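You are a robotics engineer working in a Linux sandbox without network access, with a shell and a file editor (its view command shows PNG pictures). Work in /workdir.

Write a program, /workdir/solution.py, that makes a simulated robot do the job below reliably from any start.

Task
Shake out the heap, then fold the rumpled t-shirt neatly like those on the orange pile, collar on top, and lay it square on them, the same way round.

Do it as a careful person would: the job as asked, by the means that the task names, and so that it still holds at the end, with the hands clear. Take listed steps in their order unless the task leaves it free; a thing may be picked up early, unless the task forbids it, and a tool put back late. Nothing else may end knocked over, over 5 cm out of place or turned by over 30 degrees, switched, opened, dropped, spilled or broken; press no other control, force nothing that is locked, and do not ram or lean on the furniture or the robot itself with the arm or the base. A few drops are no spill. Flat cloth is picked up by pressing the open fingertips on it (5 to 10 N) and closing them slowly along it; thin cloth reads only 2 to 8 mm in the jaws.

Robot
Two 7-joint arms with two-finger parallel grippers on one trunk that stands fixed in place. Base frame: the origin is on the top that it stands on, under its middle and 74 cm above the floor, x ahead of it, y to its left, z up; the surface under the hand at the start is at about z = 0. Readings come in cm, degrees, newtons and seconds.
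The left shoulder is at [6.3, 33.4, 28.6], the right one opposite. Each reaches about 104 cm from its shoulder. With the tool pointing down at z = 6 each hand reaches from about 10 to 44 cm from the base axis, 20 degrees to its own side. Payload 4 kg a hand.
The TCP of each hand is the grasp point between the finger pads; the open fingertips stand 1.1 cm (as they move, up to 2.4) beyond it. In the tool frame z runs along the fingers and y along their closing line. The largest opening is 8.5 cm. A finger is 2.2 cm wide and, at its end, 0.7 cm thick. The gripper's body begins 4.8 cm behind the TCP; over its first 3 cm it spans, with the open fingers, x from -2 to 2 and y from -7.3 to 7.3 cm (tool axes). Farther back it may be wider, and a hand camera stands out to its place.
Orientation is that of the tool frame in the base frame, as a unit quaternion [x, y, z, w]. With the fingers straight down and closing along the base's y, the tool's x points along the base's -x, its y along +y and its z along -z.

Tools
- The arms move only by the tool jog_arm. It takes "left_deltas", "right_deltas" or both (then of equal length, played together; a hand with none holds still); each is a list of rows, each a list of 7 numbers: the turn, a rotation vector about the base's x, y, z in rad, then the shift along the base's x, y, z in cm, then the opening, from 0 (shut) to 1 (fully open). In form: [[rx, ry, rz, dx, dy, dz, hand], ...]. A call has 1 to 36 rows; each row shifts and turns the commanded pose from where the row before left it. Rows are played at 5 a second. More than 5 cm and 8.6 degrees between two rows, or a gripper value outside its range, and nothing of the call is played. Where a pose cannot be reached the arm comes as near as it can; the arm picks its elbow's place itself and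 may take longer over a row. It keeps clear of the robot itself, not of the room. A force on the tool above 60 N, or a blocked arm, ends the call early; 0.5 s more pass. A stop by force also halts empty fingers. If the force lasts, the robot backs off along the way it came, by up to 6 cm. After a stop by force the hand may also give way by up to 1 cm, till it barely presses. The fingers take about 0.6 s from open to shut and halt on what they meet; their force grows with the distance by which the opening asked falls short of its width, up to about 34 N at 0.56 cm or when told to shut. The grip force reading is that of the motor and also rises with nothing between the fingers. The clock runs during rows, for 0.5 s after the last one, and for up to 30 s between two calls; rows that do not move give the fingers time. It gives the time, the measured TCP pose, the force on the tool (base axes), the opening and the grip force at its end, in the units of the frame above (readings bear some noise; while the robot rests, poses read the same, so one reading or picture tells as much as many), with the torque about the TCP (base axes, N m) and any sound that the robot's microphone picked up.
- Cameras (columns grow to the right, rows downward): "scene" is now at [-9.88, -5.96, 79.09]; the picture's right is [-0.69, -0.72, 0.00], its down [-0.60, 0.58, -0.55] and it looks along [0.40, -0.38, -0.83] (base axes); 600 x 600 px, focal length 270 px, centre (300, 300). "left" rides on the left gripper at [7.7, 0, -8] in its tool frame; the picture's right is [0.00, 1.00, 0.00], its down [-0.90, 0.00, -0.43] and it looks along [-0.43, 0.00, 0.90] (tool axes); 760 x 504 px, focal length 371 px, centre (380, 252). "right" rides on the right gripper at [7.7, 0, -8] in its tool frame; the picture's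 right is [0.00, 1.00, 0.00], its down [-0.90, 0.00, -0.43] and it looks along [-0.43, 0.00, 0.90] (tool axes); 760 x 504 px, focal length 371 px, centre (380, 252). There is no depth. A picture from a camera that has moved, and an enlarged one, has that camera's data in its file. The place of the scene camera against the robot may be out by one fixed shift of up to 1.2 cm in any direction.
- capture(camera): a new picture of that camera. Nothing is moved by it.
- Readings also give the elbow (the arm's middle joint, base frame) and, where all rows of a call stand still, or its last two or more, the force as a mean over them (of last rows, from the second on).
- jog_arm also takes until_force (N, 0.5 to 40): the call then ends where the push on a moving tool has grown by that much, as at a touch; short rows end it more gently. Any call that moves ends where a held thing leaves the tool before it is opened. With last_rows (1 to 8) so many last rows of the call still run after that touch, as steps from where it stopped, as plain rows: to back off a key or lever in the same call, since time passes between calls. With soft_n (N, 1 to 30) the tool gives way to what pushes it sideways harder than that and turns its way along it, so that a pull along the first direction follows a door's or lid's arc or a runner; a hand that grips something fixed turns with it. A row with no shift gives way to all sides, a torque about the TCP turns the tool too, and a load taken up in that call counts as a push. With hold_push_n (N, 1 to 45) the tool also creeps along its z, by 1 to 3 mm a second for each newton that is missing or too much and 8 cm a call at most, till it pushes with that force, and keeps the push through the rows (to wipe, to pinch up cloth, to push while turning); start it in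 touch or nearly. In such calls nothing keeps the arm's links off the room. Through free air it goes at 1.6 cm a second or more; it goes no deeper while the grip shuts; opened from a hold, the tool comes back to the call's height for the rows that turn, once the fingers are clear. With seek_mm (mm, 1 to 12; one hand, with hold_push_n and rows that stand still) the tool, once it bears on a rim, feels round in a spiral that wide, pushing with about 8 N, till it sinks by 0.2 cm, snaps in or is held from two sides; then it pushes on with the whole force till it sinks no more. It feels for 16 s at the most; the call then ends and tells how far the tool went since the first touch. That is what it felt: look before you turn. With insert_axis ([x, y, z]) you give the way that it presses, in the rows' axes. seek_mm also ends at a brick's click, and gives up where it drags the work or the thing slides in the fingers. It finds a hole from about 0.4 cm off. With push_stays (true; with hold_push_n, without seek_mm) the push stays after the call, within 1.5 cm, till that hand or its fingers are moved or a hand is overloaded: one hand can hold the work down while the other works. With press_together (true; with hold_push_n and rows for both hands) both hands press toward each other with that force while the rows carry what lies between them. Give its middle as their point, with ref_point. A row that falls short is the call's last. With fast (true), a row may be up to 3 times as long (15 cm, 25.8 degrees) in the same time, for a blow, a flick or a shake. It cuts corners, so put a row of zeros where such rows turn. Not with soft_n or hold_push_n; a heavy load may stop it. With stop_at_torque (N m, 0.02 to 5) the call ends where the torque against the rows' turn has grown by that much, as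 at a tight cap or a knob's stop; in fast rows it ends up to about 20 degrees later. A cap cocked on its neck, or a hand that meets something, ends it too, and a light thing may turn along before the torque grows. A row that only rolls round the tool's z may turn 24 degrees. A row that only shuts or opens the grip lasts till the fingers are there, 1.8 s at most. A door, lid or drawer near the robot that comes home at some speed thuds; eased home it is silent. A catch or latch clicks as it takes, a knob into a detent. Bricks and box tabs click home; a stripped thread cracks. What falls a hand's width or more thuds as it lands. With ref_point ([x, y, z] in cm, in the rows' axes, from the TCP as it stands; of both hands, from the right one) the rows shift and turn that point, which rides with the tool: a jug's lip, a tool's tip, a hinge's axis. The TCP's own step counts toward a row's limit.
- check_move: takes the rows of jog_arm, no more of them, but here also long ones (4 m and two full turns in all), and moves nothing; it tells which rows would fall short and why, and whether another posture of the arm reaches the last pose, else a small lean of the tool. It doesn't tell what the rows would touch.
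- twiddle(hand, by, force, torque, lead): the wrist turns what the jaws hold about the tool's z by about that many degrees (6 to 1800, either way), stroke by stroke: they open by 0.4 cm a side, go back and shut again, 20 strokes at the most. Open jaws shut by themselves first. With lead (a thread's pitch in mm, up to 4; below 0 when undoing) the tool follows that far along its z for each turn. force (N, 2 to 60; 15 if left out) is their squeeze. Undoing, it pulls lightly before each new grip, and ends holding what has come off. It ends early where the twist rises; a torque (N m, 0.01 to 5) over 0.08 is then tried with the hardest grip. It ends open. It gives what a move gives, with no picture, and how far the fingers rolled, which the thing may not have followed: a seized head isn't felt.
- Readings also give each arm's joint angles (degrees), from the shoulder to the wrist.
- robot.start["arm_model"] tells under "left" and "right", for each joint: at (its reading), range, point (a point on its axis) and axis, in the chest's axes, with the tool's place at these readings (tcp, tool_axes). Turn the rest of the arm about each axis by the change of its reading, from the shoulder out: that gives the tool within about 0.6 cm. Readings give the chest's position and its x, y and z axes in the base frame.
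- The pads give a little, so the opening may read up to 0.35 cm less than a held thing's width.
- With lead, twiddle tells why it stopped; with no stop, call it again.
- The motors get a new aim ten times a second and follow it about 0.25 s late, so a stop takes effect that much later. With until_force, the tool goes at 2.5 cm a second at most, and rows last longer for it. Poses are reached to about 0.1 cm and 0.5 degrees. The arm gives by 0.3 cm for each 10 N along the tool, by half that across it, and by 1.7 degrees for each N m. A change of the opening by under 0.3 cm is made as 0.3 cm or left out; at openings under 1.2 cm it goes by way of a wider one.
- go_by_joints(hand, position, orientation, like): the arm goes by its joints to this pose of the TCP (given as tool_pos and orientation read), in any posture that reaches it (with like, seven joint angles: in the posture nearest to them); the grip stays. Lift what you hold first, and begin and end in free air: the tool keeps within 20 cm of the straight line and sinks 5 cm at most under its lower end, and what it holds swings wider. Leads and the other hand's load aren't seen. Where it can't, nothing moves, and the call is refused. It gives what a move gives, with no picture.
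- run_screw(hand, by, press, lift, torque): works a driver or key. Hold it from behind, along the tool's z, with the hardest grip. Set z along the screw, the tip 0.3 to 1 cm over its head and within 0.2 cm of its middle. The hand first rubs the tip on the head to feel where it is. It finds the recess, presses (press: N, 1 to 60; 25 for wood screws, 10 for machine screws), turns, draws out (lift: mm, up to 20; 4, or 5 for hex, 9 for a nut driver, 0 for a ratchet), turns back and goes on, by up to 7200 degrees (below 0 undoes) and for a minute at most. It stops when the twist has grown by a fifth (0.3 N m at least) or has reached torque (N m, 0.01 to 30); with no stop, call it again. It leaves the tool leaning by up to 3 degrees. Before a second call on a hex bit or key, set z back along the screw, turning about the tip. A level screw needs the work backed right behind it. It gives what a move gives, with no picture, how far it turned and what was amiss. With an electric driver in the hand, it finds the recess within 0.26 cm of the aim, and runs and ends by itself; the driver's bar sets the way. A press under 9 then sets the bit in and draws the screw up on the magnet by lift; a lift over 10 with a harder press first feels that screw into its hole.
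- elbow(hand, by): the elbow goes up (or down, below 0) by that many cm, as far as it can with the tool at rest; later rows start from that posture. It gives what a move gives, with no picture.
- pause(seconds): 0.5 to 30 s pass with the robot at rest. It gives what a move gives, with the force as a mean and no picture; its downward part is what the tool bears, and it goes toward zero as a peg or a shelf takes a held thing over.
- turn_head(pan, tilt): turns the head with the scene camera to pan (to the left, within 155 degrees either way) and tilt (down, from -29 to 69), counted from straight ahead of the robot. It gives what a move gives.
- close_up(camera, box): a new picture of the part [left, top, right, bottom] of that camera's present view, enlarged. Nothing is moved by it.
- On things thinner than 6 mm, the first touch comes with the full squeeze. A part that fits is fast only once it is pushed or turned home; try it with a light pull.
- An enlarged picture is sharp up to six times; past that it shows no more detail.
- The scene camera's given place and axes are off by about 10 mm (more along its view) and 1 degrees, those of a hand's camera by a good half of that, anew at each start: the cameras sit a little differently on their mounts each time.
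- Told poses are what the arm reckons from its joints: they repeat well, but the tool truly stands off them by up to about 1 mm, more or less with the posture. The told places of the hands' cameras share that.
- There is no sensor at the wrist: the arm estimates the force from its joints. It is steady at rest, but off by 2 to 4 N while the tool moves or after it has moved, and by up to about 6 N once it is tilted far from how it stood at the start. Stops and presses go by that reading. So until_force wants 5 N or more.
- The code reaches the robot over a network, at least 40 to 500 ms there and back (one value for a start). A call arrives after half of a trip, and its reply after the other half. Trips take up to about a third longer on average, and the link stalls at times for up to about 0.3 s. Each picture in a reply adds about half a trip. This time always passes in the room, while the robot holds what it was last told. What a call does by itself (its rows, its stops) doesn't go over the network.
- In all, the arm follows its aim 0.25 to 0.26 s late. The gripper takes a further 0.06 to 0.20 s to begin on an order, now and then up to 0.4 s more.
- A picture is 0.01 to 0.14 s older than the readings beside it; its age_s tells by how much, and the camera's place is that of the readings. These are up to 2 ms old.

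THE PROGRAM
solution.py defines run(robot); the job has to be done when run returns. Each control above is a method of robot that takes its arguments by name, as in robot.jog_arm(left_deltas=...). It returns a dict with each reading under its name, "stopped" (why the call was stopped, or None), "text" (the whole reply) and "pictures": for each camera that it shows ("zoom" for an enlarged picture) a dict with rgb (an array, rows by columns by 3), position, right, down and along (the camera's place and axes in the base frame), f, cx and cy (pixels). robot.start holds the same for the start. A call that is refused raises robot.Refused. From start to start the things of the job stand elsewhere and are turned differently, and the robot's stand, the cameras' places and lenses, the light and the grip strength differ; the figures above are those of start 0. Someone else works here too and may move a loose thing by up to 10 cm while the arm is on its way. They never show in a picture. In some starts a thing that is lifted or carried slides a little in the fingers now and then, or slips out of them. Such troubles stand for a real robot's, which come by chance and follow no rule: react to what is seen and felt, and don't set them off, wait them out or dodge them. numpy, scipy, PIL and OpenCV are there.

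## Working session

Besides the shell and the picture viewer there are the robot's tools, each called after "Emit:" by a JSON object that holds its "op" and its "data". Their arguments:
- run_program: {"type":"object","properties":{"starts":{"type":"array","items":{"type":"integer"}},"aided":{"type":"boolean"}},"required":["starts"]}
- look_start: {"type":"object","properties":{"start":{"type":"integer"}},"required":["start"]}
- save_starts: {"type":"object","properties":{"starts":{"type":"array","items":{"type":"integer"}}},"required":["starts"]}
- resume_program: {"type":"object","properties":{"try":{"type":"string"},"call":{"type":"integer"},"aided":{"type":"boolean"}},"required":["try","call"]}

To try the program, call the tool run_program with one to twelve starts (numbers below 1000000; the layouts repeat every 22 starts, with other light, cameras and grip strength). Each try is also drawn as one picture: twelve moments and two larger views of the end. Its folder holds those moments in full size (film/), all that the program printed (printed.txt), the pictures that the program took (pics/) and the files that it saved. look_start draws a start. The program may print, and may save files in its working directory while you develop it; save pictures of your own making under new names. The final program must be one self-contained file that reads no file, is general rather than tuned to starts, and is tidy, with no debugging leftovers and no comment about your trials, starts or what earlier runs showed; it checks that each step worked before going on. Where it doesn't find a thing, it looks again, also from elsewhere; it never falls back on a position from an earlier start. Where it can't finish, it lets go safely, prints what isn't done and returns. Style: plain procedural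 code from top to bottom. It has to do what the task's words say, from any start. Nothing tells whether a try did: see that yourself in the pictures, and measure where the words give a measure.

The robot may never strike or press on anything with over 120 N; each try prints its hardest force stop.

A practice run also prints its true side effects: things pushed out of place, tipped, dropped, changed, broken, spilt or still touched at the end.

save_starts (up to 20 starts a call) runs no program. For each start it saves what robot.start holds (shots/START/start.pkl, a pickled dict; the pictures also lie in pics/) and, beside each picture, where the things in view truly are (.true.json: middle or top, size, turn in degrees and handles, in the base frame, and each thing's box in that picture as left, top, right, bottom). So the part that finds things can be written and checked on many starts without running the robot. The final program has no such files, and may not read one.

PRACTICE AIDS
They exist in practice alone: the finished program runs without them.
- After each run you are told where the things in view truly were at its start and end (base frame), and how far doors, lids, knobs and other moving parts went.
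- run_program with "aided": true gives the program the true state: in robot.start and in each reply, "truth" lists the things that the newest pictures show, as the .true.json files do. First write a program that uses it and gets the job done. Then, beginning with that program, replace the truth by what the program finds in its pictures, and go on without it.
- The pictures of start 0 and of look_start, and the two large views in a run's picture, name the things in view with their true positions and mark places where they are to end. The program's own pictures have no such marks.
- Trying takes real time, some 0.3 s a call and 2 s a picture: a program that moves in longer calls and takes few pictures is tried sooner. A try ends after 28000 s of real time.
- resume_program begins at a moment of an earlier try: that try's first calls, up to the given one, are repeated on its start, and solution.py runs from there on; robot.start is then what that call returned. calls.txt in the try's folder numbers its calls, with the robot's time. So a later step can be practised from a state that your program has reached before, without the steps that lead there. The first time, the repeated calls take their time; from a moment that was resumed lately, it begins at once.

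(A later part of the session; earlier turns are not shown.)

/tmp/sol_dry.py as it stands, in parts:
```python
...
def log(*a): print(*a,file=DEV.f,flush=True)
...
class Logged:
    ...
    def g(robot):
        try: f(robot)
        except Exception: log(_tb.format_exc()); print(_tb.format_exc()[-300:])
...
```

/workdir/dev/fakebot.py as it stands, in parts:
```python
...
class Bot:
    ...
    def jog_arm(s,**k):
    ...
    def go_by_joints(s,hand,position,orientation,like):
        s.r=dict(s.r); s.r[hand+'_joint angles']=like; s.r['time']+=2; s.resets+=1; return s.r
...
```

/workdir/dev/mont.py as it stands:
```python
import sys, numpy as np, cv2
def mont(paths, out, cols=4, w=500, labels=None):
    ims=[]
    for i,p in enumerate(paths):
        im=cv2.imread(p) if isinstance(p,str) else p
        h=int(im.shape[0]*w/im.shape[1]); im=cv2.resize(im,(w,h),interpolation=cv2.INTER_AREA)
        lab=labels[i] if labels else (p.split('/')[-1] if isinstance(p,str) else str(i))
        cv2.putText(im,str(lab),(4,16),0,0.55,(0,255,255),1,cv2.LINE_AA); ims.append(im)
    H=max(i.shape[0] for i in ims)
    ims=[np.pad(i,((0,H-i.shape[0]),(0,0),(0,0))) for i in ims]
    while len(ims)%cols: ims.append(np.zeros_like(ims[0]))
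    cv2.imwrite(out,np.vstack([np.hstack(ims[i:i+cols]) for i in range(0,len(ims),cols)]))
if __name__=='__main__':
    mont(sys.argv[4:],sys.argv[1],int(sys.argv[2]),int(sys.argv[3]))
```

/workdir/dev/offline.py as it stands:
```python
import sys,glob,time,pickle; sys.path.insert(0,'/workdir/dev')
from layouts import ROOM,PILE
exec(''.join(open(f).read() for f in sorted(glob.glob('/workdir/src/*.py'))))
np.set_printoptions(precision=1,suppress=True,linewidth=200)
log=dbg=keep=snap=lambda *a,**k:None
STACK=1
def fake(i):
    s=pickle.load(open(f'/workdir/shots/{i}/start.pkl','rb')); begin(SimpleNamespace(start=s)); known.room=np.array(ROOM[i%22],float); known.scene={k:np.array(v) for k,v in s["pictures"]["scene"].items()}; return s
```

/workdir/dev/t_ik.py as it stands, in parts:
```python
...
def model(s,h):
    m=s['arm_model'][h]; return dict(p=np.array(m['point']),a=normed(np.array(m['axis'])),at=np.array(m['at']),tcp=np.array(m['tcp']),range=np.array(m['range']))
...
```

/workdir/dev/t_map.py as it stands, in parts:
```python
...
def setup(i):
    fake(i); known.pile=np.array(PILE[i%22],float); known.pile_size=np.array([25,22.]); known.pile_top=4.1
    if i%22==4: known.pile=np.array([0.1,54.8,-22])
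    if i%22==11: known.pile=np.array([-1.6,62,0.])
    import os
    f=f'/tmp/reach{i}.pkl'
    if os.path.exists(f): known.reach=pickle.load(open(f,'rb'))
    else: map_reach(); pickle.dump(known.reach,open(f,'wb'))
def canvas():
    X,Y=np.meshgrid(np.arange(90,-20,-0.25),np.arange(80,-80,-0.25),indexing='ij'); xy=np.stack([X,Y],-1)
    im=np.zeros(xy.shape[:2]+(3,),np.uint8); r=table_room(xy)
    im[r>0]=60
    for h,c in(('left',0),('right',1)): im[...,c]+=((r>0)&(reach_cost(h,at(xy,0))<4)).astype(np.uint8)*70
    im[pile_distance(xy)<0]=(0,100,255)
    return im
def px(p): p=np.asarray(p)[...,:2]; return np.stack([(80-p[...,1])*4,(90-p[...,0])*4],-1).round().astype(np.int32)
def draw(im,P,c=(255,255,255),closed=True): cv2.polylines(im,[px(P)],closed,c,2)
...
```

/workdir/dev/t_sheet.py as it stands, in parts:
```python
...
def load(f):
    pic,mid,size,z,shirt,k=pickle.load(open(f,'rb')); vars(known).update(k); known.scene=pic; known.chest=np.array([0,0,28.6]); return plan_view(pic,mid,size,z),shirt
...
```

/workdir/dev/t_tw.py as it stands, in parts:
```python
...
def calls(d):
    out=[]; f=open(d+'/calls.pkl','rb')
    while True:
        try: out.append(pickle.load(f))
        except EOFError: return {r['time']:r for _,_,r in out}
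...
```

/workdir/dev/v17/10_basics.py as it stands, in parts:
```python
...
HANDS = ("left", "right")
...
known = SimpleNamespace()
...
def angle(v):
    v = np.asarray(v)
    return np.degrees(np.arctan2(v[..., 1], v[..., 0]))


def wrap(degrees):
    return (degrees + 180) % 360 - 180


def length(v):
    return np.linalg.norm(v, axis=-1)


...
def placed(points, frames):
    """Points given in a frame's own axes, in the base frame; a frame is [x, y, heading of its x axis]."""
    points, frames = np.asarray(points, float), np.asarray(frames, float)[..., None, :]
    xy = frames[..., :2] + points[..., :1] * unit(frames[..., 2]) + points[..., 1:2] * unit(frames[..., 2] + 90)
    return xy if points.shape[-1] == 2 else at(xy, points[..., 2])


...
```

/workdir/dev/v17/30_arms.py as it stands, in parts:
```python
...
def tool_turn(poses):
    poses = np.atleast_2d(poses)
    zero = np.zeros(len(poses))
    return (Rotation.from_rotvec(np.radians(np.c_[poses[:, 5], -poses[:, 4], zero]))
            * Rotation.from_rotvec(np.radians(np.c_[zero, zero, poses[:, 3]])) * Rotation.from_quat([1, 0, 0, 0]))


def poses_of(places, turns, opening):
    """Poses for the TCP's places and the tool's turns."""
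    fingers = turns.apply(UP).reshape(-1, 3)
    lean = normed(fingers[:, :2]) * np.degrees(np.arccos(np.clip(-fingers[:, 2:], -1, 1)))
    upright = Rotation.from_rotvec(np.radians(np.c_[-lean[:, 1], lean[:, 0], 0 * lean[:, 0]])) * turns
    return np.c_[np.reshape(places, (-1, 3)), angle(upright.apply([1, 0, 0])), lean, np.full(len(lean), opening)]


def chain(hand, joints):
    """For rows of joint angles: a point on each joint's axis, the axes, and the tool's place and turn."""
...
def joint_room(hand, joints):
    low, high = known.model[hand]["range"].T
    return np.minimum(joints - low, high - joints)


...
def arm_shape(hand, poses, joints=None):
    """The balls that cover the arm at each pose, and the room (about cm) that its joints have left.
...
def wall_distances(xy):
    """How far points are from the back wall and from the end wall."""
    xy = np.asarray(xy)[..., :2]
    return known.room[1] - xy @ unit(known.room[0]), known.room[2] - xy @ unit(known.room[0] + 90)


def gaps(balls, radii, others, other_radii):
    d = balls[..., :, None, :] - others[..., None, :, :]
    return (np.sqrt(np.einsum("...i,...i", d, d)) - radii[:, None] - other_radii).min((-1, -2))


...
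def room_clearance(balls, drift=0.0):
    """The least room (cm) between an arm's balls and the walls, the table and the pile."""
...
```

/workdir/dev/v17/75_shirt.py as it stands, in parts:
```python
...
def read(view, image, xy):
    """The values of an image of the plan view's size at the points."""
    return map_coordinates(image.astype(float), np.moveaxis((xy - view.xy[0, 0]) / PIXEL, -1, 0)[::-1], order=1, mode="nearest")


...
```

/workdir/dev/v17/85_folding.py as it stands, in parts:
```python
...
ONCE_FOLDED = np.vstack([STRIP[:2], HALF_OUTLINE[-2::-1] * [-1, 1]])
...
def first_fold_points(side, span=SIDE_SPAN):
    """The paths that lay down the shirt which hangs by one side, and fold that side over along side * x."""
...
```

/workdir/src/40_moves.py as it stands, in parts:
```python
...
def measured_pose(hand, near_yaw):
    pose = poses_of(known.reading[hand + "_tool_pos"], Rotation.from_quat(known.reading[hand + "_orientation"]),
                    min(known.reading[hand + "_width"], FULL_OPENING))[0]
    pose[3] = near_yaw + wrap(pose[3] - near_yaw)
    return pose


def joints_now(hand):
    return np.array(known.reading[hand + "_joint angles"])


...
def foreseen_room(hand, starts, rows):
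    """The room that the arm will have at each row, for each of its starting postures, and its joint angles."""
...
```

View /workdir/view/m.png

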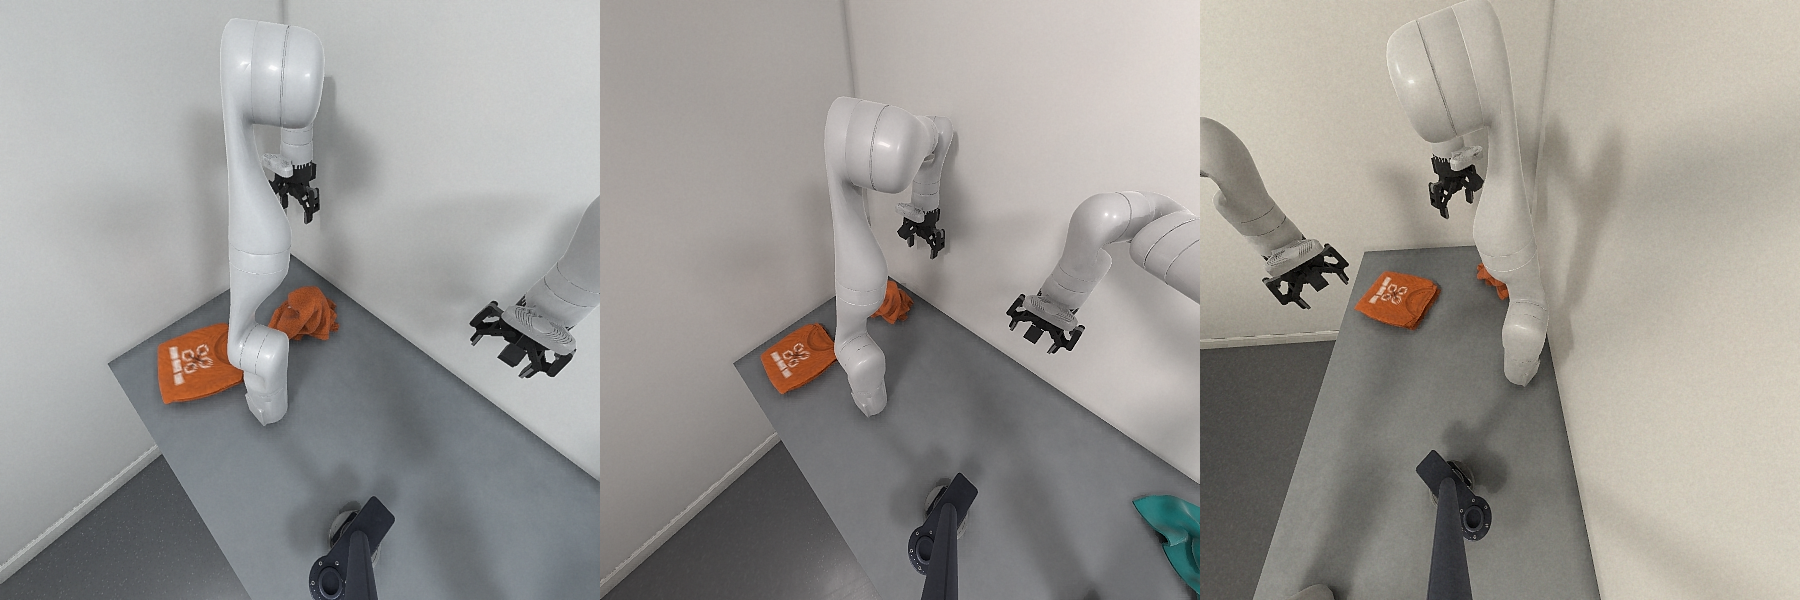

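```bash
cd /workdir; cat dev/layouts.py; cat dev/t_map.py | head -40; time python3 dev/t_terms.py 4 11
```

```text
import json,numpy as np,pickle,sys
sys.path.insert(0,'/workdir/dev')
ROOM={0:(225,30.2,84.2),1:(315,47.8,70.2),2:(315,44.8,79.8),3:(315,45.8,70.2),4:(0,50.2,78),5:(315,46.8,80.8),6:(315,45,79.2),7:(315,41.2,80.2),8:(225,30.5,84),9:(315,42.8,79.8),10:(315,44.8,77.2),11:(0,50.2,78.8),12:(315,45.8,70.2),13:(315,44.8,79.8),14:(225,30.2,84.2),15:(315,44.2,78.8),16:(315,44.8,79.8),17:(315,45.2,75.2),18:(225,30,84.2),19:(315,45.2,79.8),20:(315,45,80.2),21:(315,45.2,79.2)}
PILE={}
for i in range(22):
    for c in('scene','left','right'):
        for t in json.load(open(f'/workdir/shots/{i}/pics/000_{c}.true.json'))['things']:
            if 'folded' in t['name'] and t['centre'][2]>2: PILE[i]=(*t['centre'][:2],t['yaw']+90)
PILE.setdefault(4,(0,60,-12)); PILE.setdefault(11,(-1,63,0))
exec(open('/workdir/dev/offline.py').read())
import json
from mont import mont
HALF=np.array([[17.7,0],[17.6,29.6],[21,27.6],[27,36.3],[17.3,43.8],[6,47.2],[0,45.8]])
OUT=np.vstack([HALF,HALF[-2::-1]*[-1,1]])
def setup(i):
    fake(i); known.pile=np.array(PILE[i%22],float); known.pile_size=np.array([25,22.]); known.pile_top=4.1
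    if i%22==4: known.pile=np.array([0.1,54.8,-22])
    if i%22==11: known.pile=np.array([-1.6,62,0.])
    import os
    f=f'/tmp/reach{i}.pkl'
    if os.path.exists(f): known.reach=pickle.load(open(f,'rb'))
    else: map_reach(); pickle.dump(known.reach,open(f,'wb'))
def canvas():
    X,Y=np.meshgrid(np.arange(90,-20,-0.25),np.arange(80,-80,-0.25),indexing='ij'); xy=np.stack([X,Y],-1)
    im=np.zeros(xy.shape[:2]+(3,),np.uint8); r=table_room(xy)
    im[r>0]=60
    for h,c in(('left',0),('right',1)): im[...,c]+=((r>0)&(reach_cost(h,at(xy,0))<4)).astype(np.uint8)*70
    im[pile_distance(xy)<0]=(0,100,255)
    return im
def px(p): p=np.asarray(p)[...,:2]; return np.stack([(80-p[...,1])*4,(90-p[...,0])*4],-1).round().astype(np.int32)
def draw(im,P,c=(255,255,255),closed=True): cv2.polylines(im,[px(P)],closed,c,2)
if __name__=='__main__':
    ims=[]
    for i in (0,8,1,2,3,5,7,17,4,11,13,20):
        setup(i); im=canvas(); draw(im,placed([[0,0],[12,0]],known.pile),(0,0,0))
        heap=[t['centre'] for t in json.load(open(f'/workdir/shots/{i}/pics/000_scene.true.json'))['things'] if 'club' in t['name']][0]
        cv2.circle(im,tuple(px(heap).tolist()),36,(0,100,255),1)
        for c,f in best_frames(OUT-[0,23],{},count=3): draw(im,placed(OUT-[0,23],f),(255,255,255)); print(i,round(c,1),f,table_room(placed(covered(OUT-[0,23]),f)).min().round(1))
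        ims.append(im)
    mont(ims,'/tmp/m.png',4,420,(0,8,1,2,3,5,7,17,4,11,13,20))
layout 4 stack hand left [  0.1  54.8 -22. ]
   [1712. 1612. 1526. 1700.]   1 l 773 [ 20.  22. 176.] ZBSF [336, 16, 43, 22] rough [425, 1, 47, 13] cramp [0. 0. 0. 0.] crowd 12
   [1321. 1512. 1640. 1283.]   1 r 1078 [ 30. -28.   0.] ZBSF [536, 174, 106, 11] rough [508, 45, 19, 9] cramp [1. 0. 0. 0.] crowd 4
   [1905. 1733. 1617. 1770.]   -1 l 1092 [ 33.  21. 170.] ZBSF [171, 256, 144, 16] rough [365, 63, 20, 6] cramp [0. 6. 0. 0.] crowd 21
   [1287. 1256. 1333. 1400.]   -1 r 946 [ 26. -15.  10.] ZBSF [676, 22, 226, 98] rough [534, 2, 47, 6] cramp [0. 0. 0. 7.] crowd 10
layout 11 stack hand left [-1.6 62.   0. ]
   [1624. 1611. 1625. 1633.]   1 l 752 [ 18.  19. 180.] ZBSF [327, 14, 43, 23] rough [371, 1, 65, 21] cramp [0. 0. 2. 0.] crowd 16
   [1646. 1622. 1846. 1691.]   1 r 1175 [ 30. -28.   0.] ZBSF [536, 174, 106, 11] rough [508, 45, 19, 9] cramp [1. 0. 0. 0.] crowd 4
   [1626. 1630. 1663. 2189.]   -1 l 1008 [ 33.  21. 170.] ZBSF [171, 256, 144, 16] rough [365, 63, 20, 6] cramp [0. 6. 0. 0.] crowd 20
   [1791. 1769. 1974. 1735.]   -1 r 1097 [ 26. -15.  10.] ZBSF [676, 22, 226, 98] rough [534, 2, 47, 6] cramp [0. 0. 0. 7.] crowd 10Traceback (most recent call last):
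  File "/workdir/dev/t_terms.py", line 20, in <module>
    mont(ims,'/workdir/view/m.png',4,400,['']*len(ims))
    ~~~~^^^^^^^^^^^^^^^^^^^^^^^^^^^^^^^^^^^^^^^^^^^^^^^
  File "/workdir/dev/mont.py", line 9, in mont
    H=max(i.shape[0] for i in ims)
ValueError: max() iterable argument is empty

real	2m8.648s
user	2m7.857s
sys	0m0.492s
```

```bash
cd /workdir; cat > /tmp/t_b.py <<'E'
exec(open('/workdir/dev/t_map.py').read().split("\nif __name__")[0])
ims=[]
for I in (4,11):
    setup(I); known.pile_size=np.array([23,21.])
    im=canvas(); draw(im,placed([[0,0],[12,0]],known.pile),(0,0,0))
    for h in HANDS: cv2.circle(im,tuple(px(known.shoulder[h]).tolist()),20,(255,255,255),1)
    cv2.circle(im,tuple(px([0,0]).tolist()),20,(255,255,255),1)
    f=np.array([20,22,176.]); draw(im,placed(ONCE_FOLDED,f))
    for p in placed(first_fold_points(1),f): draw(im,p,(255,255,0),False)
    ims.append(im)
cv2.imwrite('/workdir/view/m.png',np.hstack(ims))
E
python3 /tmp/t_b.py
```

```text
(no output)
```

View /workdir/view/m.png

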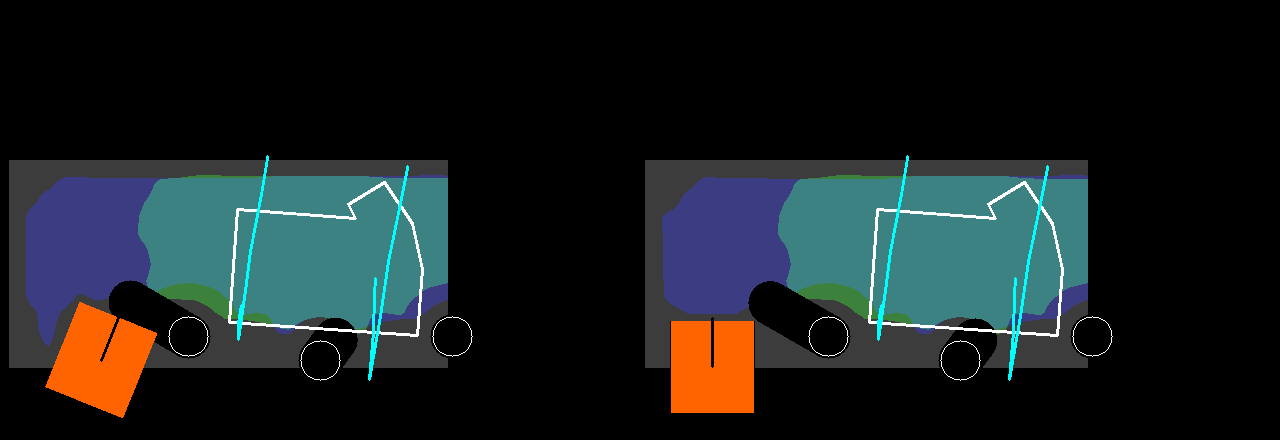

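```bash
cd /workdir; cat > /tmp/t_time.py <<'E'
import re,sys
for s in sys.argv[2:]:
    t0=0;w0=0;rows=0;n=0;gaps=[];pics=0;wp=0
    for l in open(f'/workdir/runs/{sys.argv[1]}_start{s}/log.txt'):
        m=re.match(r'\[(\d+) ([a-z_]+)(\d+) t=([\d.]+) wall=(\d+)/(\d+)',l)
        if m:
            r=int(m[3]);t=float(m[4]);rows+=r;n+=1
            gaps.append((round(t-t0-0.2*r-0.5,1),m[1],m[2][:3],r,int(m[5]),int(m[6])-w0-int(m[5])));t0=t;w0=int(m[6])
        elif l.startswith('['): pics+=1
    print(s,'t',t0,'wall',w0,'calls',n,'rows',rows,'pics',pics,'extra',round(sum(g[0] for g in gaps)),'between-wall',sum(g[5] for g in gaps))
    print('   ',[g for g in gaps if g[0]>3])
E
python3 /tmp/t_time.py 017 9 16; sed -n '/^\[63 /,/^\[75 /p' runs/017_start19/log.txt | cut -c1-330
```

```text
9 t 361.6 wall 4325 calls 107 rows 738 pics 27 extra 160 between-wall 464
    [(6.4, '11', 'jog', 6, 9, 9), (3.8, '13', 'jog', 4, 5, 7), (31.0, '25', 'jog', 11, 38, 306), (3.6, '62', 'jog', 10, 8, 4), (4.9, '73', 'jog', 4, 190, 17), (4.7, '84', 'go_', 0, 4, 4), (5.7, '97', 'jog', 4, 44, 9)]
16 t 502.5 wall 5117 calls 171 rows 1121 pics 35 extra 193 between-wall 407
    [(5.4, '11', 'jog', 8, 9, 6), (3.8, '13', 'jog', 4, 5, 5), (30.6, '25', 'jog', 9, 39, 259), (3.3, '49', 'go_', 0, 53, 4), (5.2, '71', 'go_', 0, 6, 4), (3.8, '102', 'jog', 4, 4, 4), (5.3, '140', 'jog', 4, 67, 11), (7.3, '151', 'go_', 0, 9, 4), (5.4, '165', 'jog', 2, 29, 8), (5.1, '176', 'go_', 0, 6, 1)]
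[63 close_up {'camera': 'scene', 'box': [232, 121, 371, 260]}]
front: cloth 731.125 seen 784.0 print 46.625
first fold 1 right 345 [  8.9   7.2 260. ] span 36.52133579335807 side -1 False
[64 jog_arm3 t=174.5 wall=57/2358] L[44.2 14.  55.8] y-110 l20,0 w0.4 F[ 0.6 -0.1  1.3] R[ 32.7 -19.   48.5] y71 l7,-7 w0.4 F[ 0.3 -0.7 -0.2]  
      own [[32.2, -23.3, 17.9], [32.6, -19.6, 47.3], [45.0, 14.2, 54.0], [43.2, 8.4, 2.2]] neck [49.5, 16.9, 27.0] open 0.12 top 54.8
   reset right [ 30.7  -1.5  -6.6  76.   10.  104.   35.9] -> [ 16.7  -1.3 -20.   75.8   9.7 103.8  36.3]
[65 go_by_joints0 t=176.7 wall=17/2375] L[44.2 14.  55.8] y-110 l20,-0 w0.4 F[ 0.5 -0.1  1.4] R[ 32.7 -19.   48.5] y71 l7,-7 w0.4 F[ 0.2 -0.5 -0.1]  
      own [[32.0, -23.3, 18.0], [32.6, -19.6, 47.3], [45.0, 14.2, 54.0], [43.1, 8.4, 2.2]] neck [49.5, 16.6, 27.0] open 0.12 top 54.8
[66 jog_arm15 t=180.9 wall=49/2425] L[54.1 30.1 56.9] y-190 l51,21 w0.4 F[-3.2  1.1 -0.5] R[21.1 35.  50.7] y-10 l-22,67 w0.4 F[-0.6  3.5  0. ]  
      own [[16.1, 41.2, 20.3], [20.3, 36.2, 50.5], [55.9, 30.7, 55.9], [48.4, 30.8, 4.5]] neck [59.4, 28.8, 28.6] open 0.11 top 55.9
[67 jog_arm4 t=183.0 wall=18/2444] L[54.1 30.1 56.9] y-190 l51,21 w0.4 F[-1.8  1.4  0. ] R[21.2 35.  50.7] y-9 l-22,66 w0.4 F[-0.6  3.5  0. ]  
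      own [[15.4, 36.2, 20.0], [20.4, 36.2, 50.5], [55.9, 30.7, 55.9], [48.6, 30.7, 4.2]] neck [59.2, 28.1, 28.6] open 0.11 top 55.9
[68 close_up {'camera': 'scene', 'box': [20, 22, 347, 350]}]
[69 jog_arm23 t=188.1 wall=47/2496] L[54.1 30.2 56.8] y-190 l21,-51 w0.4 F[ 0.   0.8 -1.9] R[20.1 35.  51.3] y-10 l-7,7 w0.4 F[-1.3  2.1  0.3] stopped in row 1 (right hand): the arm was blocked (upper arm on something outside); the commanded pose is now the measured one ['the right upper arm leant on something, up to 58 N', 'har
      ELBOW left off by 36 [65.6, -6.8, 33.2, 88.1, 50.4, 67.0, 150.8]
      ELBOW right off by 23 [21.7, 40.8, -76.7, 77.1, 6.2, 25.8, -80.0]
      own [[14.3, 35.3, 20.7], [19.3, 36.2, 51.2], [55.9, 30.8, 55.8], [47.0, 33.8, 4.6]] neck [58.2, 28.7, 28.5] open 0.11 top 55.9
FAILED a hand was held up with the shirt in it ['fold_and_stack', 'fold_first_side', 'follow']
[70 jog_arm5 t=190.0 wall=31/2527] R[20.9 33.1 59.4] y-8 l-22,66 w3.49 F[-1.   3.5 -0.6]  ['the right upper arm leant on something, up to 15 N', 'hardest press of base, trunk or arm so far: 54 N']
      ELBOW right off by 17 [21.5, 35.6, -76.9, 66.1, 3.0, 38.1, -82.2]
      own [[53.4, 34.4, 0.2], [43.4, 27.6, 17.0], [55.9, 30.8, 55.8], [54.4, 36.8, 3.6]] neck [56.4, 26.9, 28.4] open 0.09 top 55.9
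trail frame [ 67.8  24.6 220. ]
! straighten
[71 elbow0 t=196.5 wall=68/2601] L[54.1 30.1 56.8] y-190 l51,21 w0.4 F[ 0.8  0.8 -2.1] R[20.9 33.1 59.4] y-9 l-21,67 w3.49 F[-1.4  3.4 -0.1]  ['left hand out of reach, approached as far as the arm can: row 1', 'hardest press of base, trunk or arm so far: 54 N']
      own [[53.1, 34.4, 0.2], [49.8, 26.7, 15.9], [55.9, 30.8, 55.9], [58.3, 36.4, 3.6]] neck [57.5, 26.3, 28.6] open 0.08 top 55.9
[72 elbow0 t=199.3 wall=49/2650] L[54.1 30.1 56.8] y-190 l51,21 w0.4 F[ 0.8  0.7 -2. ] R[20.9 33.1 59.5] y-9 l-21,67 w3.53 F[-0.9  2.6 -0.1]  ['right hand out of reach, approached as far as the arm can: row 1', 'hardest press of base, trunk or arm so far: 54 N']
      own [[53.1, 34.4, 0.2], [49.8, 26.7, 15.9], [55.9, 30.8, 55.9], [58.2, 36.5, 3.6]] neck [57.5, 26.3, 28.6] open 0.08 top 55.9
[73 jog_arm8 t=202.8 wall=56/2708] R[28.2 -2.1 59.4] y-20 l5,54 w3.49 F[-1.4  1.9  0.6]  ['hardest press of base, trunk or arm so far: 54 N']
      own [[53.1, 34.4, 0.2], [49.8, 26.7, 15.9], [55.9, 30.8, 55.9], [58.2, 36.4, 3.6]] neck [57.5, 26.3, 28.6] open 0.08 top 55.9
[74 jog_arm5 t=204.7 wall=59/2767] L[49.6 28.3 62.7] y-190 l51,21 w3.49 F[-1.7  0.2  1.6]  ['hardest press of base, trunk or arm so far: 54 N']
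      own [[53.1, 34.5, 0.2], [51.5, 29.4, 0.2], [49.5, 36.9, 3.9], [58.7, 36.8, 0.1]] neck [63.3, 26.0, 1.4] open 0.14 top 10.0
[75 jog_arm14 t=208.8 wall=24/2792] L[38.  21.3 36. ] y-100 l0,0 w3.49 F[1.  0.1 1.1] R[28.  -6.9 36. ] y-30 l0,0 w3.49 F[ 0.8 -0.7  0.1]  ['hardest press of base, trunk or arm so far: 54 N']
```

```bash
cd /workdir; cat > /tmp/t_c.py <<'E'
import pickle,sys,numpy as np
np.set_printoptions(precision=1,suppress=True,linewidth=200)
f=open(f'/workdir/runs/{sys.argv[1]}/calls.pkl','rb'); a,b=map(float,sys.argv[2:4])
while True:
    try: n,k,r=pickle.load(f)
    except EOFError: break
    if a<=r['time']<=b:
        print(n,r['time'],'R',np.array(r['right_joint angles']),np.array(r['right_elbow']),'L',np.array(r['left_joint angles']),np.array(r['left_elbow']))
        if r['stopped']: print(np.array(k['right_deltas'])[:3]*[57,57,57,1,1,1,1]); print(r['text'][:400])
E
python3 /tmp/t_c.py 017_start19 170 191; grep places runs/017_start19/log.txt | cut -c1-260; grep -h "leant\|hardest" runs/017_start*/printed.txt | head; grep -l "leant" runs/01[5-7]_start*/log.txt; python3 -c "
import pickle
s=pickle.load(open('/workdir/shots/19/start.pkl','rb')); print(s['arm_model']['right']['range'],s['arm_model']['left']['range'])"
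```

```text
jog_arm 174.5 R [ 30.7  -1.5  -6.6  76.   10.  104.   35.9] [  5.2 -34.1  70.6] L [67.1  8.1 43.  55.9  2.8 99.7 85.3] [ 9.1 27.4 70.2]
go_by_joints 176.7 R [ 30.7  -1.6  -6.6  76.1  10.  104.   35.9] [  5.2 -34.1  70.6] L [67.   8.2 43.  55.9  2.7 99.7 85.3] [ 9.1 27.4 70.2]
jog_arm 180.9 R [ 45.5  24.4 -21.   77.8 -62.7  41.3 -34.6] [ 18.4 -21.2  67. ] L [ 65.8  -6.8  33.3  88.   50.4  66.9 150.7] [ 4.7 37.5 70.4]
jog_arm 183.0 R [ 45.4  24.3 -21.2  78.1 -63.2  41.  -33.9] [ 18.4 -21.2  67. ] L [ 65.8  -6.8  33.4  88.   50.4  66.9 150.8] [ 4.7 37.5 70.4]
jog_arm 188.1 R [ 21.7  40.8 -76.7  77.1   6.2  25.8 -80. ] [ 31.5 -24.   60.9] L [ 65.6  -6.8  33.2  88.1  50.4  67.  150.8] [ 4.7 37.5 70.4]
[[ 0.   0.1 -0.  -0.1 -0.3 -2.2  0. ]
 [ 0.   0.1 -0.  -0.1 -0.3 -2.2  0. ]
 [ 0.   0.   0.  -0.6 -2.2 -1.6  0. ]]
time: 188.1
left_tool_pos: [54.07, 30.16, 56.83]
left_orientation: [0.075, 0.884, 0.213, 0.409]
left_force: [0.0, 0.8, -1.9]
left_moment: [0.06, 0.27, 0.18]
left_width: 0.4
left_grip_force: 3.3
left_joint angles: [65.6, -6.8, 33.2, 88.1, 50.4, 67.0, 150.8]
left_elbow: [4.7, 37.51, 70.41]
right_tool_pos: [20.15, 35.01, 51.33]
right_orientation: [0.818, -0.055, -0.214, -0.532]
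right_force: [-1.3, 2.
jog_arm 190.0 R [ 21.5  35.6 -76.9  66.1   3.   38.1 -82.2] [ 28.7 -25.2  63.2] L [ 65.6  -6.9  33.2  88.1  50.5  66.9 150.7] [ 4.6 37.5 70.4]
places stacking [236.   13.6 116.7  15.8]
places 1 left None [(383, [13.0, 21.0, 220.0]), (590, [57.0, 14.0, 100.0]), (637, [12.0, 18.0, 210.0]), (657, [58.0, 18.0, 110.0])]
places stacking [16.2 16.6 13.6 16.8]
places 1 right None [(123, [53.0, -4.0, 60.0]), (703, [50.0, -5.0, 60.0]), (753, [57.0, 14.0, 100.0]), (850, [56.0, 16.0, 110.0])]
places stacking [18.3 22.4 19.1 30.5]
places -1 left None [(192, [58.0, 11.0, 100.0]), (251, [57.0, 10.0, 110.0]), (285, [61.0, 14.0, 110.0]), (360, [64.0, 19.0, 120.0])]
places stacking [ 30.7  18.4  75.9 718.6]
places -1 right None [(497, [58.0, 10.0, 110.0]), (825, [55.0, 3.0, 90.0]), (896, [54.0, 11.0, 120.0]), (1147, [14.0, 22.0, 240.0])]
places 1 left right [(66, [9.0, 7.0, 260.0]), (89, [13.0, 12.0, 250.0]), (166, [6.0, 5.0, 260.0]), (184, [7.0, 8.0, 250.0])]
places -1 left right [(94, [55.0, 5.0, 90.0]), (171, [56.0, 7.0, 100.0]), (228, [55.0, 10.0, 110.0]), (244, [56.0, 13.0, 120.0])]
places 1 right right [(54, [9.0, 7.0, 260.0]), (138, [7.0, 8.0, 250.0]), (153, [51.0, 0.0, 70.0]), (198, [55.0, 4.0, 70.0])]
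places -1 right right [(138, [45.0, -9.0, 62.0]), (243, [42.0, -10.0, 60.0]), (357, [6.0, -21.0, 350.0]), (375, [4.0, -20.0, 340.0])]
places spread [(38, [52.0, -4.0, 40.0], np.int64(1), 0, 'right'), (42, [52.0, -4.0, 40.0], np.int64(1), 22, 'right'), (54, [44.0, -5.0, 60.0], np.int64(1), 22, 'left'), (55, [55.0, 0.0, 50.0], np.int64(1), 0, 'right'), (58, [46.0, -10.0, 50.0], np.int64(1), 22
runs/016_start29/log.txt
runs/017_start19/log.txt
[[-175.0, 175.0], [-126.0, 126.0], [-175.0, 175.0], [2.0, 145.0], [-175.0, 175.0], [-117.0, 117.0], [-175.0, 175.0]] [[-175.0, 175.0], [-126.0, 126.0], [-175.0, 175.0], [2.0, 145.0], [-175.0, 175.0], [-117.0, 117.0], [-175.0, 175.0]]
```

```bash
cd /workdir; cat > dev/t_swing.py <<'E'
exec(open('/workdir/dev/offline.py').read())
import re
for d in sorted(sum([glob.glob(f'/workdir/runs/{r}_start*') for r in sys.argv[1:]],[])):
    I=int(d.split('start')[-1]); s=fake(I%22)
    v=pickle.load(open(sorted(glob.glob(d+'/view_*'))[-1],'rb'))[-1]; known.room=v['room']; known.shoulder=v['shoulder']
    f=open(d+'/calls.pkl','rb'); prev=None; N=0; tight=0
    while True:
        try: n,k,r=pickle.load(f)
        except EOFError: break
        if n=='jog_arm' and prev is not None:
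            known.reading=prev
            for h in HANDS: known.pose[h]=measured_pose(h,angle(prev[h+'_tool_pos']-known.shoulder[h])+joints_now(h)[6]*known.model[h]['axis'][6][2])
            rows={}
            for h in HANDS:
                if h+'_deltas' in k:
                    P=[known.pose[h]]; R=tool_turn(P[0])
                    for row in k[h+'_deltas']:
                        R=Rotation.from_rotvec(row[:3])*R; p=poses_of(P[-1][:3]+row[3:6],R,row[6]*8.5)[0]; p[3]=P[-1][3]+wrap(p[3]-P[-1][3]); P.append(p)
                    rows[h]=np.array(P)
            for h in rows:
                room,j=foreseen_room(h,joints_now(h),rows); N+=1
                e=length(chain(h,j[-1])[0][0,3]-r[h+'_elbow']); tight+=room.min()<0
                if (e>7 and not r['stopped']) or 'leant' in r['text']:
                    b=arm_shape(h,rows[h],j[:,0])[0]
                    print(d[14:],r['time'],h,len(rows[h])-1,'off',round(e),'room',room.min().round(1),room.argmin(),'walls',room_clearance(b).min().round(1),'jr',joint_room(h,j[:,0]).min(0).round()[[0,3,5,6]],'j6',abs(j[:,0,5]).min().round(),'j2',abs(j[:,0,1]).min().round(),'end wall',np.minimum(*wall_distances(r[h+'_elbow'])).round(),'leant' in r['text'])
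        prev=r
    print(d[14:],N,'tight',tight)
E
OMP_NUM_THREADS=1 timeout 560 python3 dev/t_swing.py 017 016
```

```text
016_start22 27.1 right 8 off 8 room 5.0 2 walls 5.0 jr [137.  36.  34.  96.] j6 64.0 j2 3.0 end wall 13.0 False
016_start22 82.2 left 5 off 8 room 3.7 5 walls 10.4 jr [104.  10.  37.  90.] j6 51.0 j2 2.0 end wall 66.0 False
016_start22 298 tight 0
016_start23 153 tight 0
016_start24 127 tight 0
016_start25 155 tight 0
016_start27 151 tight 0
016_start29 48.2 left 6 off 14 room 4.9 1 walls 15.9 jr [149.  15.  61.  97.] j6 53.0 j2 5.0 end wall 37.0 False
016_start29 105.2 left 17 off 7 room 0.1 13 walls 4.5 jr [88. 32.  3. 54.] j6 76.0 j2 1.0 end wall 48.0 False
016_start29 108.9 left 1 off 0 room 4.3 0 walls 37.5 jr [53. 42. 13. 43.] j6 104.0 j2 7.0 end wall 53.0 True
016_start29 108.9 right 1 off 0 room 1.3 0 walls 5.6 jr [118.  67.  10. 155.] j6 106.0 j2 11.0 end wall 13.0 True
016_start29 110.0 left 2 off 0 room 4.4 2 walls 37.4 jr [53. 41. 13. 42.] j6 104.0 j2 8.0 end wall 52.0 True
016_start29 110.0 right 2 off 0 room 1.3 1 walls 5.6 jr [118.  67.  10. 155.] j6 106.0 j2 11.0 end wall 14.0 True
016_start29 112.9 left 8 off 2 room 4.3 3 walls 30.8 jr [54. 23. 12. 42.] j6 85.0 j2 6.0 end wall 51.0 True
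016_start29 112.9 right 8 off 0 room 1.1 1 walls 5.9 jr [118.  51.  10. 155.] j6 87.0 j2 12.0 end wall 13.0 True
016_start29 272.0 left 1 off 0 room 4.1 0 walls 37.5 jr [67. 41. 12. 32.] j6 105.0 j2 8.0 end wall 54.0 True
016_start29 272.0 right 1 off 0 room 1.6 1 walls 1.6 jr [142.  60.  10.  16.] j6 106.0 j2 15.0 end wall 9.0 True
016_start29 273.7 left 5 off 0 room 4.1 5 walls 37.6 jr [67. 41. 11. 32.] j6 105.0 j2 8.0 end wall 52.0 True
016_start29 273.7 right 5 off 0 room -0.9 4 walls 1.6 jr [126.  60.  11.  16.] j6 105.0 j2 13.0 end wall 12.0 True
016_start29 276.7 left 8 off 3 room 4.0 7 walls 30.6 jr [67. 23. 11. 35.] j6 85.0 j2 7.0 end wall 51.0 True
016_start29 276.7 right 8 off 0 room -0.8 0 walls 4.7 jr [126.  51.  10.  33.] j6 87.0 j2 13.0 end wall 12.0 True
016_start29 130 tight 3
016_start30 202 tight 0
016_start31 387.4 left 6 off 8 room 4.7 6 walls 15.0 jr [155.  14.  29.  92.] j6 45.0 j2 3.0 end wall 39.0 False
016_start31 232 tight 0
016_start36 108.2 left 3 off 21 room -27.8 3 walls 6.8 jr [69.  1. 81. 87.] j6 17.0 j2 14.0 end wall 64.0 False
016_start36 123 tight 3
016_start39 245.8 left 8 off 10 room 3.1 3 walls 20.2 jr [140.  24.   8. 147.] j6 90.0 j2 29.0 end wall 56.0 False
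016_start39 408.8 left 8 off 10 room 3.8 0 walls 6.6 jr [102.  29.  22.  77.] j6 50.0 j2 7.0 end wall 52.0 False
016_start39 229 tight 4
016_start40 80.5 left 6 off 8 room 2.9 6 walls 10.4 jr [77.  7. 28. 99.] j6 55.0 j2 15.0 end wall 63.0 False
016_start40 217.3 left 7 off 7 room 4.5 0 walls 13.3 jr [98. 33. 35. 94.] j6 59.0 j2 13.0 end wall 45.0 False
016_start40 167 tight 3
016_start42 229 tight 0
017_start1 133 tight 0
017_start13 194 tight 0
017_start16 253 tight 0
017_start17 47.3 left 9 off 8 room 1.3 0 walls 10.1 jr [118.  32.  56. 108.] j6 41.0 j2 18.0 end wall 27.0 False
017_start17 147 tight 0
017_start19 188.1 left 23 off 41 room 1.0 23 walls 1.0 jr [106.  26.  50.   3.] j6 4.0 j2 1.0 end wall 49.0 True
017_start19 188.1 right 23 off 17 room -2.8 23 walls 6.2 jr [113.   0.  76. 104.] j6 6.0 j2 11.0 end wall 6.0 True
017_start19 190.0 right 5 off 0 room -2.2 5 walls -1.7 jr [153.  64.  79.  92.] j6 26.0 j2 36.0 end wall 7.0 True
017_start19 165 tight 3
017_start2 19.5 left 8 off 18 room 6.3 0 walls 11.1 jr [134.  53.  29.  69.] j6 75.0 j2 4.0 end wall 36.0 False
017_start2 56.2 left 8 off 12 room 2.9 0 walls 10.2 jr [115.  32.  57. 102.] j6 38.0 j2 17.0 end wall 30.0 False
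017_start2 238 tight 4
017_start3 178 tight 3
017_start5 254 tight 0
017_start6 50.6 left 9 off 10 room 3.1 0 walls 11.8 jr [108.  30.  57.  98.] j6 37.0 j2 16.0 end wall 34.0 False
017_start6 196 tight 2
017_start7 29.4 left 7 off 11 room 4.6 7 walls 4.6 jr [144.  61.  25.  69.] j6 85.0 j2 11.0 end wall 39.0 False
017_start7 312.1 left 9 off 8 room 2.4 9 walls 14.1 jr [105.  12.  61.  92.] j6 39.0 j2 3.0 end wall 48.0 False
017_start7 175 tight 0
017_start8 238 tight 1
017_start9 176 tight 1
```

```bash
cd /workdir; sed -i "s/if (e>7 and not r\['stopped'\]) or 'leant' in r\['text'\]:/if room.min()<0.3:/; s/    print(d\[14:\],N,'tight',tight)//; s/'leant' in r\['text'\])/'reach' in r['text'],j[room.argmin(),0].round(),rows[h][room.argmin(),:6].round())/" dev/t_swing.py; OMP_NUM_THREADS=1 timeout 560 python3 dev/t_swing.py 017 | cut -c5-230
```

```text
start16 160.2 left 1 off 0 room 0.0 1 walls 0.0 jr [161.  70.  24.  41.] j6 92.0 j2 19.0 end wall 38.0 False [-14.  21.  37.  72. -42.  93. 134.] [ 52.  50.  42. -86.  21. -21.]
start16 161.5 left 3 off 0 room 0.0 0 walls 0.0 jr [161.  65.  24.  39.] j6 90.0 j2 15.0 end wall 42.0 False [-14.  21.  37.  72. -42.  93. 134.] [ 52.  50.  42. -86.  21. -21.]
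start16 224.6 right 1 off 0 room 0.1 1 walls 13.8 jr [87. 65. 29. 95.] j6 88.0 j2 9.0 end wall 22.0 False [ 88.   9.  17.  80. -22.  88. -80.] [  7.   9.  41.  -9. -17.  10.]
start16 225.9 right 3 off 0 room 0.1 0 walls 13.8 jr [87. 65. 27. 95.] j6 88.0 j2 10.0 end wall 23.0 False [ 88.  10.  17.  80. -22.  88. -80.] [  7.   9.  42.  -9. -17.  10.]
start19 188.1 right 23 off 17 room -2.8 23 walls 6.2 jr [113.   0.  76. 104.] j6 6.0 j2 11.0 end wall 6.0 False [ 54.  23. -23. 145. -13.   6. -71.] [  9.  -8.   6. -10.  -7.   7.]
start19 190.0 right 5 off 0 room -2.2 5 walls -1.7 jr [153.  64.  79.  92.] j6 26.0 j2 36.0 end wall 7.0 False [ 21.  36. -78.  66.   5.  38. -83.] [ 21.  33.  60.  -8. -22.  66.]
start19 202.8 right 8 off 0 room -2.1 0 walls 0.2 jr [140.  56.  30. 120.] j6 45.0 j2 1.0 end wall 24.0 False [ 36.  23. -38.  67. -42.  45. -55.] [ 21.  33.  59.  -8. -21.  67.]
start19 208.8 right 14 off 0 room 0.3 0 walls 0.3 jr [163.  54.  31.  90.] j6 83.0 j2 1.0 end wall 14.0 False [ -1. -13. -11.  88. -55.  86. -36.] [ 28.  -2.  59. -20.   5.  54.]
start19 341.1 right 1 off 0 room 0.3 1 walls 13.3 jr [104.  69.  20. 168.] j6 96.0 j2 13.0 end wall 21.0 False [ 71.  13.  -5.  76. -18.  96.   6.] [  6.   6.  41.  82. -20.   1.]
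start19 343.3 right 3 off 0 room 0.3 0 walls 13.3 jr [104.  70.  20. 169.] j6 96.0 j2 13.0 end wall 22.0 False [ 70.  13.  -5.  76. -18.  96.   6.] [  6.   6.  41.  82. -20.   0.]
start2 245.2 left 15 off 2 room -0.0 12 walls 20.3 jr [111.  54.   5.  69.] j6 100.0 j2 0.0 end wall 51.0 False [ 62.  -2.   8.  69. -35. 107.  -7.] [ 10.  -0.  57. -58. -25. -22.]
start2 310.6 left 18 off 0 room -0.7 14 walls 17.8 jr [129.  53.   6.  71.] j6 100.0 j2 1.0 end wall 51.0 False [ 36.  -2. -10.  77. -48. 106.   3.] [  8.  -1.  57. -62. -37. -27.]
start2 405.6 left 15 off 1 room -3.7 15 walls 4.7 jr [ 88.   6.  88. 102.] j6 18.0 j2 11.0 end wall 43.0 False [ 87.  39.  29. 139.  38.  18. -73.] [ 28.  19.   4. -27.  21.  21.]
start2 405.6 right 15 off 0 room 0.3 0 walls 0.3 jr [122.  56.  51. 124.] j6 50.0 j2 52.0 end wall 22.0 False [45. 52.  1. 89. 38. 50. 51.] [ 53.  -8.   3. 123.  17. -23.]
start2 407.7 left 5 off 1 room -3.9 0 walls 4.3 jr [ 89.   2.  83. 103.] j6 12.0 j2 24.0 end wall 51.0 False [ 86.  40.  29. 139.  37.  17. -72.] [ 29.  19.   4. -26.  21.  22.]
start3 366.4 left 1 off 0 room 0.0 1 walls 0.0 jr [172.  30.  27.  96.] j6 89.0 j2 42.0 end wall 20.0 False [ -3.  43. -39.  32.  23.  90.  79.] [ 71.  21.  41. -97.  17. -10.]
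start3 368.2 left 3 off 0 room 0.2 0 walls 0.2 jr [171.  30.  27.  96.] j6 89.0 j2 40.0 end wall 24.0 False [ -3.  43. -39.  32.  23.  90.  79.] [ 71.  20.  41. -97.  17. -10.]
start3 414.5 right 3 off 0 room -1.8 2 walls 6.8 jr [100.   7.  81. 163.] j6 20.0 j2 17.0 end wall 28.0 False [ 73.  26. -10. 136.  14.  27. -10.] [ 11. -11.   6.  85.   1.  -9.]
start3 418.0 right 14 off 0 room -1.9 0 walls 6.7 jr [100.   8.  96. 162.] j6 21.0 j2 32.0 end wall 27.0 False [ 75.  32.  -7. 137.  17.  21. -12.] [ 11. -11.   3.  85.   1. -10.]
start3 422.3 right 4 off 0 room -0.2 0 walls 6.6 jr [104.   8.  61. 151.] j6 20.0 j2 7.0 end wall 17.0 False [ 72.  32.  -7. 138.  18.  20. -10.] [ 13. -11.   3.  85.   1.  -9.]
start6 132.3 right 16 off 0 room -0.5 4 walls 4.2 jr [112.  11.  21. 125.] j6 21.0 j2 12.0 end wall 16.0 False [ 59.  14. -15.  91. -11.  82.  20.] [ 10.   4.  32.  92. -16.  -2.]
start6 179.3 left 6 off 0 room -0.4 4 walls 11.2 jr [128.  31.  52. 162.] j6 44.0 j2 14.0 end wall 37.0 False [ 40.  32. -35. 112. -11.  50.   4.] [  8.  -3.  15. -69. -27.   0.]
start6 183.0 left 15 off 0 room 0.1 2 walls 4.3 jr [128.  28.  63. 140.] j6 44.0 j2 32.0 end wall 36.0 False [ 41.  38. -36. 111. -10.  47.   7.] [  8.  -4.  12. -71. -30.   0.]
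start8 156.5 left 4 off 0 room -0.1 1 walls 31.5 jr [123.  37.  36. 172.] j6 57.0 j2 13.0 end wall 57.0 False [ 43.  13. -29.  71.   9.  57.   2.] [ 30. -22.  51. -74.  16. -39.]
start9 264.5 left 16 off 2 room 0.1 14 walls 18.8 jr [113.  59.   5. 112.] j6 101.0 j2 2.0 end wall 51.0 False [ 55.   2.   9.  73. -48. 110. -51.] [  9.  -1.  57. -10. -40. -23.]
start9 311.5 left 3 off 4 room -6.6 3 walls 5.4 jr [137.   0.  75. 138.] j6 15.0 j2 20.0 end wall 29.0 False [-38.  34. -33. 145.   7.  15. -37.] [ 23.  31.   3.  38. -11. -14.]
```

```bash
cd /workdir; python3 - <<'E'
import pickle,numpy as np
f=open('runs/017_start19/calls.pkl','rb'); prev=None
while True:
    n,k,r=pickle.load(f)
    if r['time']==188.1: break
    prev=r
P={a:(list(map(float,b))) for a,b in prev.items() if a.endswith(('tool_pos','orientation','angles'))}
open('solution.py','w').write(f'''
import numpy as np
P={P!r}
K={k!r}
def show(tag,r): print(tag,r.get("time"),np.round(r["right_joint angles"]),np.round(r["right_tool_pos"],1),np.round(r["left_joint angles"]),r["stopped"],[l[:200] for l in r["text"].split("\\n") if "reach" in l or "leant" in l],flush=True)
def home(robot):
    for h in ("left","right"):
        try: show("home",robot.go_by_joints(hand=h,position=P[h+"_tool_pos"],orientation=P[h+"_orientation"],like=P[h+"_joint angles"]))
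        except robot.Refused as e: print("refused",e)
def run(robot):
    home(robot)
    print(robot.check_move(**K)["text"])
    for n in (4,8,12,16,20,22): print(n,robot.check_move(**{{a:b[:n] for a,b in K.items()}})["text"][:300])
    for a in range(0,23,4):
        k={{h:b[a:a+4] for h,b in K.items()}}
        print("  check",robot.check_move(**k)["text"][:300])
        show(a,robot.jog_arm(**k))
''')
E
```

```text
(no output)
```

Emit:
{"op": "run_program", "data": {"starts": [19], "aided": true}}

```text
start 19: the program ran to its end; ended at 42 s after 21 calls; force stops 0; side effects: none; picture: runs/018_start19/film.png
truly, at the start (base frame, cm): orange club t-shirt middle [62.9, 27.3, 3.5], its own corners (two of the hem, then the upper outer ends) [[58.5, 34.1, 0.2], [64.4, 29.0, 0.1], [55.8, 20.2, 0.1], [65.3, 36.5, 0.3]], the middle of its top edge [64.0, 16.8, 0.2], 17% lying open; folded orange t-shirt middle [35.3, 35.9, 3.1], turned -146.0 degrees; folded orange t-shirt middle [35.8, 35.0, 1.0], turned -149.0 degrees
truly, at the end (base frame, cm): orange club t-shirt middle [62.9, 27.3, 3.5], its own corners (two of the hem, then the upper outer ends) [[58.5, 34.1, 0.2], [64.4, 29.0, 0.1], [55.8, 20.2, 0.1], [65.3, 36.5, 0.3]], the middle of its top edge [64.0, 16.8, 0.2], 17% lying open
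home 15.4 [ 46.  21.  -0.  80.   0.  80. 134.] [37.6  0.  31.3] [ 64.  -7.  32.  88.  50.  67. 150.] None []
home 24.9 [ 45.  24. -22.  78. -62.  41. -35.] [21.2 35.  50.7] [ 64.  -7.  32.  88.  50.  67. 150.] None []
every row is in reach
4 every row is in reach
8 every row is in reach
12 every row is in reach
16 every row is in reach
20 every row is in reach
22 every row is in reach
  check every row is in reach
0 29.7 [ 36.  23. -30.  98. -80.  36.  -9.] [19.8 30.1 42.9] [ 64.  -3.  30.  94.  46.  65. 144.] None []
  check every row is in reach
4 31.9 [ 29.  18. -31. 116. -88.  39.   5.] [17.2 21.2 35.5] [ 65.   4.  27.  94.  32.  63. 142.] None []
  check every row is in reach
8 34.1 [ 26.  14. -29. 129. -83.  39.   8.] [14.5 12.1 27.2] [ 68.   9.  28. 101.  20.  50. 138.] None []
  check every row is in reach
12 36.3 [ 36.  12. -26. 134. -61.  25. -16.] [12.4  5.1 19.1] [ 58.  16.  17. 107.  -3.  29. 150.] None []
  check every row is in reach
16 38.4 [ 51.  16. -18. 141. -42.  15. -38.] [10.2 -2.2 11.6] [ 30.  31. -23. 117. -20.  -7. 165.] None []
  check every row is in reach
20 42.3 [ 55.  24. -23. 145.   6.   7. -91.] [ 8.7 -7.7  6.3] [ 29.  50. -30. 119.   2. -37. 149.] None []
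```

```bash
cd /workdir; python3 - <<'E'
s=open('solution.py').read().split('def run')[0]
s+='''
def back(robot,k,r):
    n=len(k["left_deltas"])
    for a in range(n,0,-4):
        r=robot.jog_arm(**{h:[[-v for v in row[:6]]+[0] for row in b[max(a-4,0):a][::-1]] for h,b in k.items()})
    home(robot)
def run(robot):
    home(robot)
    for n in (12,18,21,23):
        k={h:b[:n] for h,b in K.items()}
        r=robot.jog_arm(**k); show(n,r)
        if r["stopped"]: home(robot)
        else: back(robot,k,r)
'''
open('solution.py','w').write(s)
E
```

```text
(no output)
```

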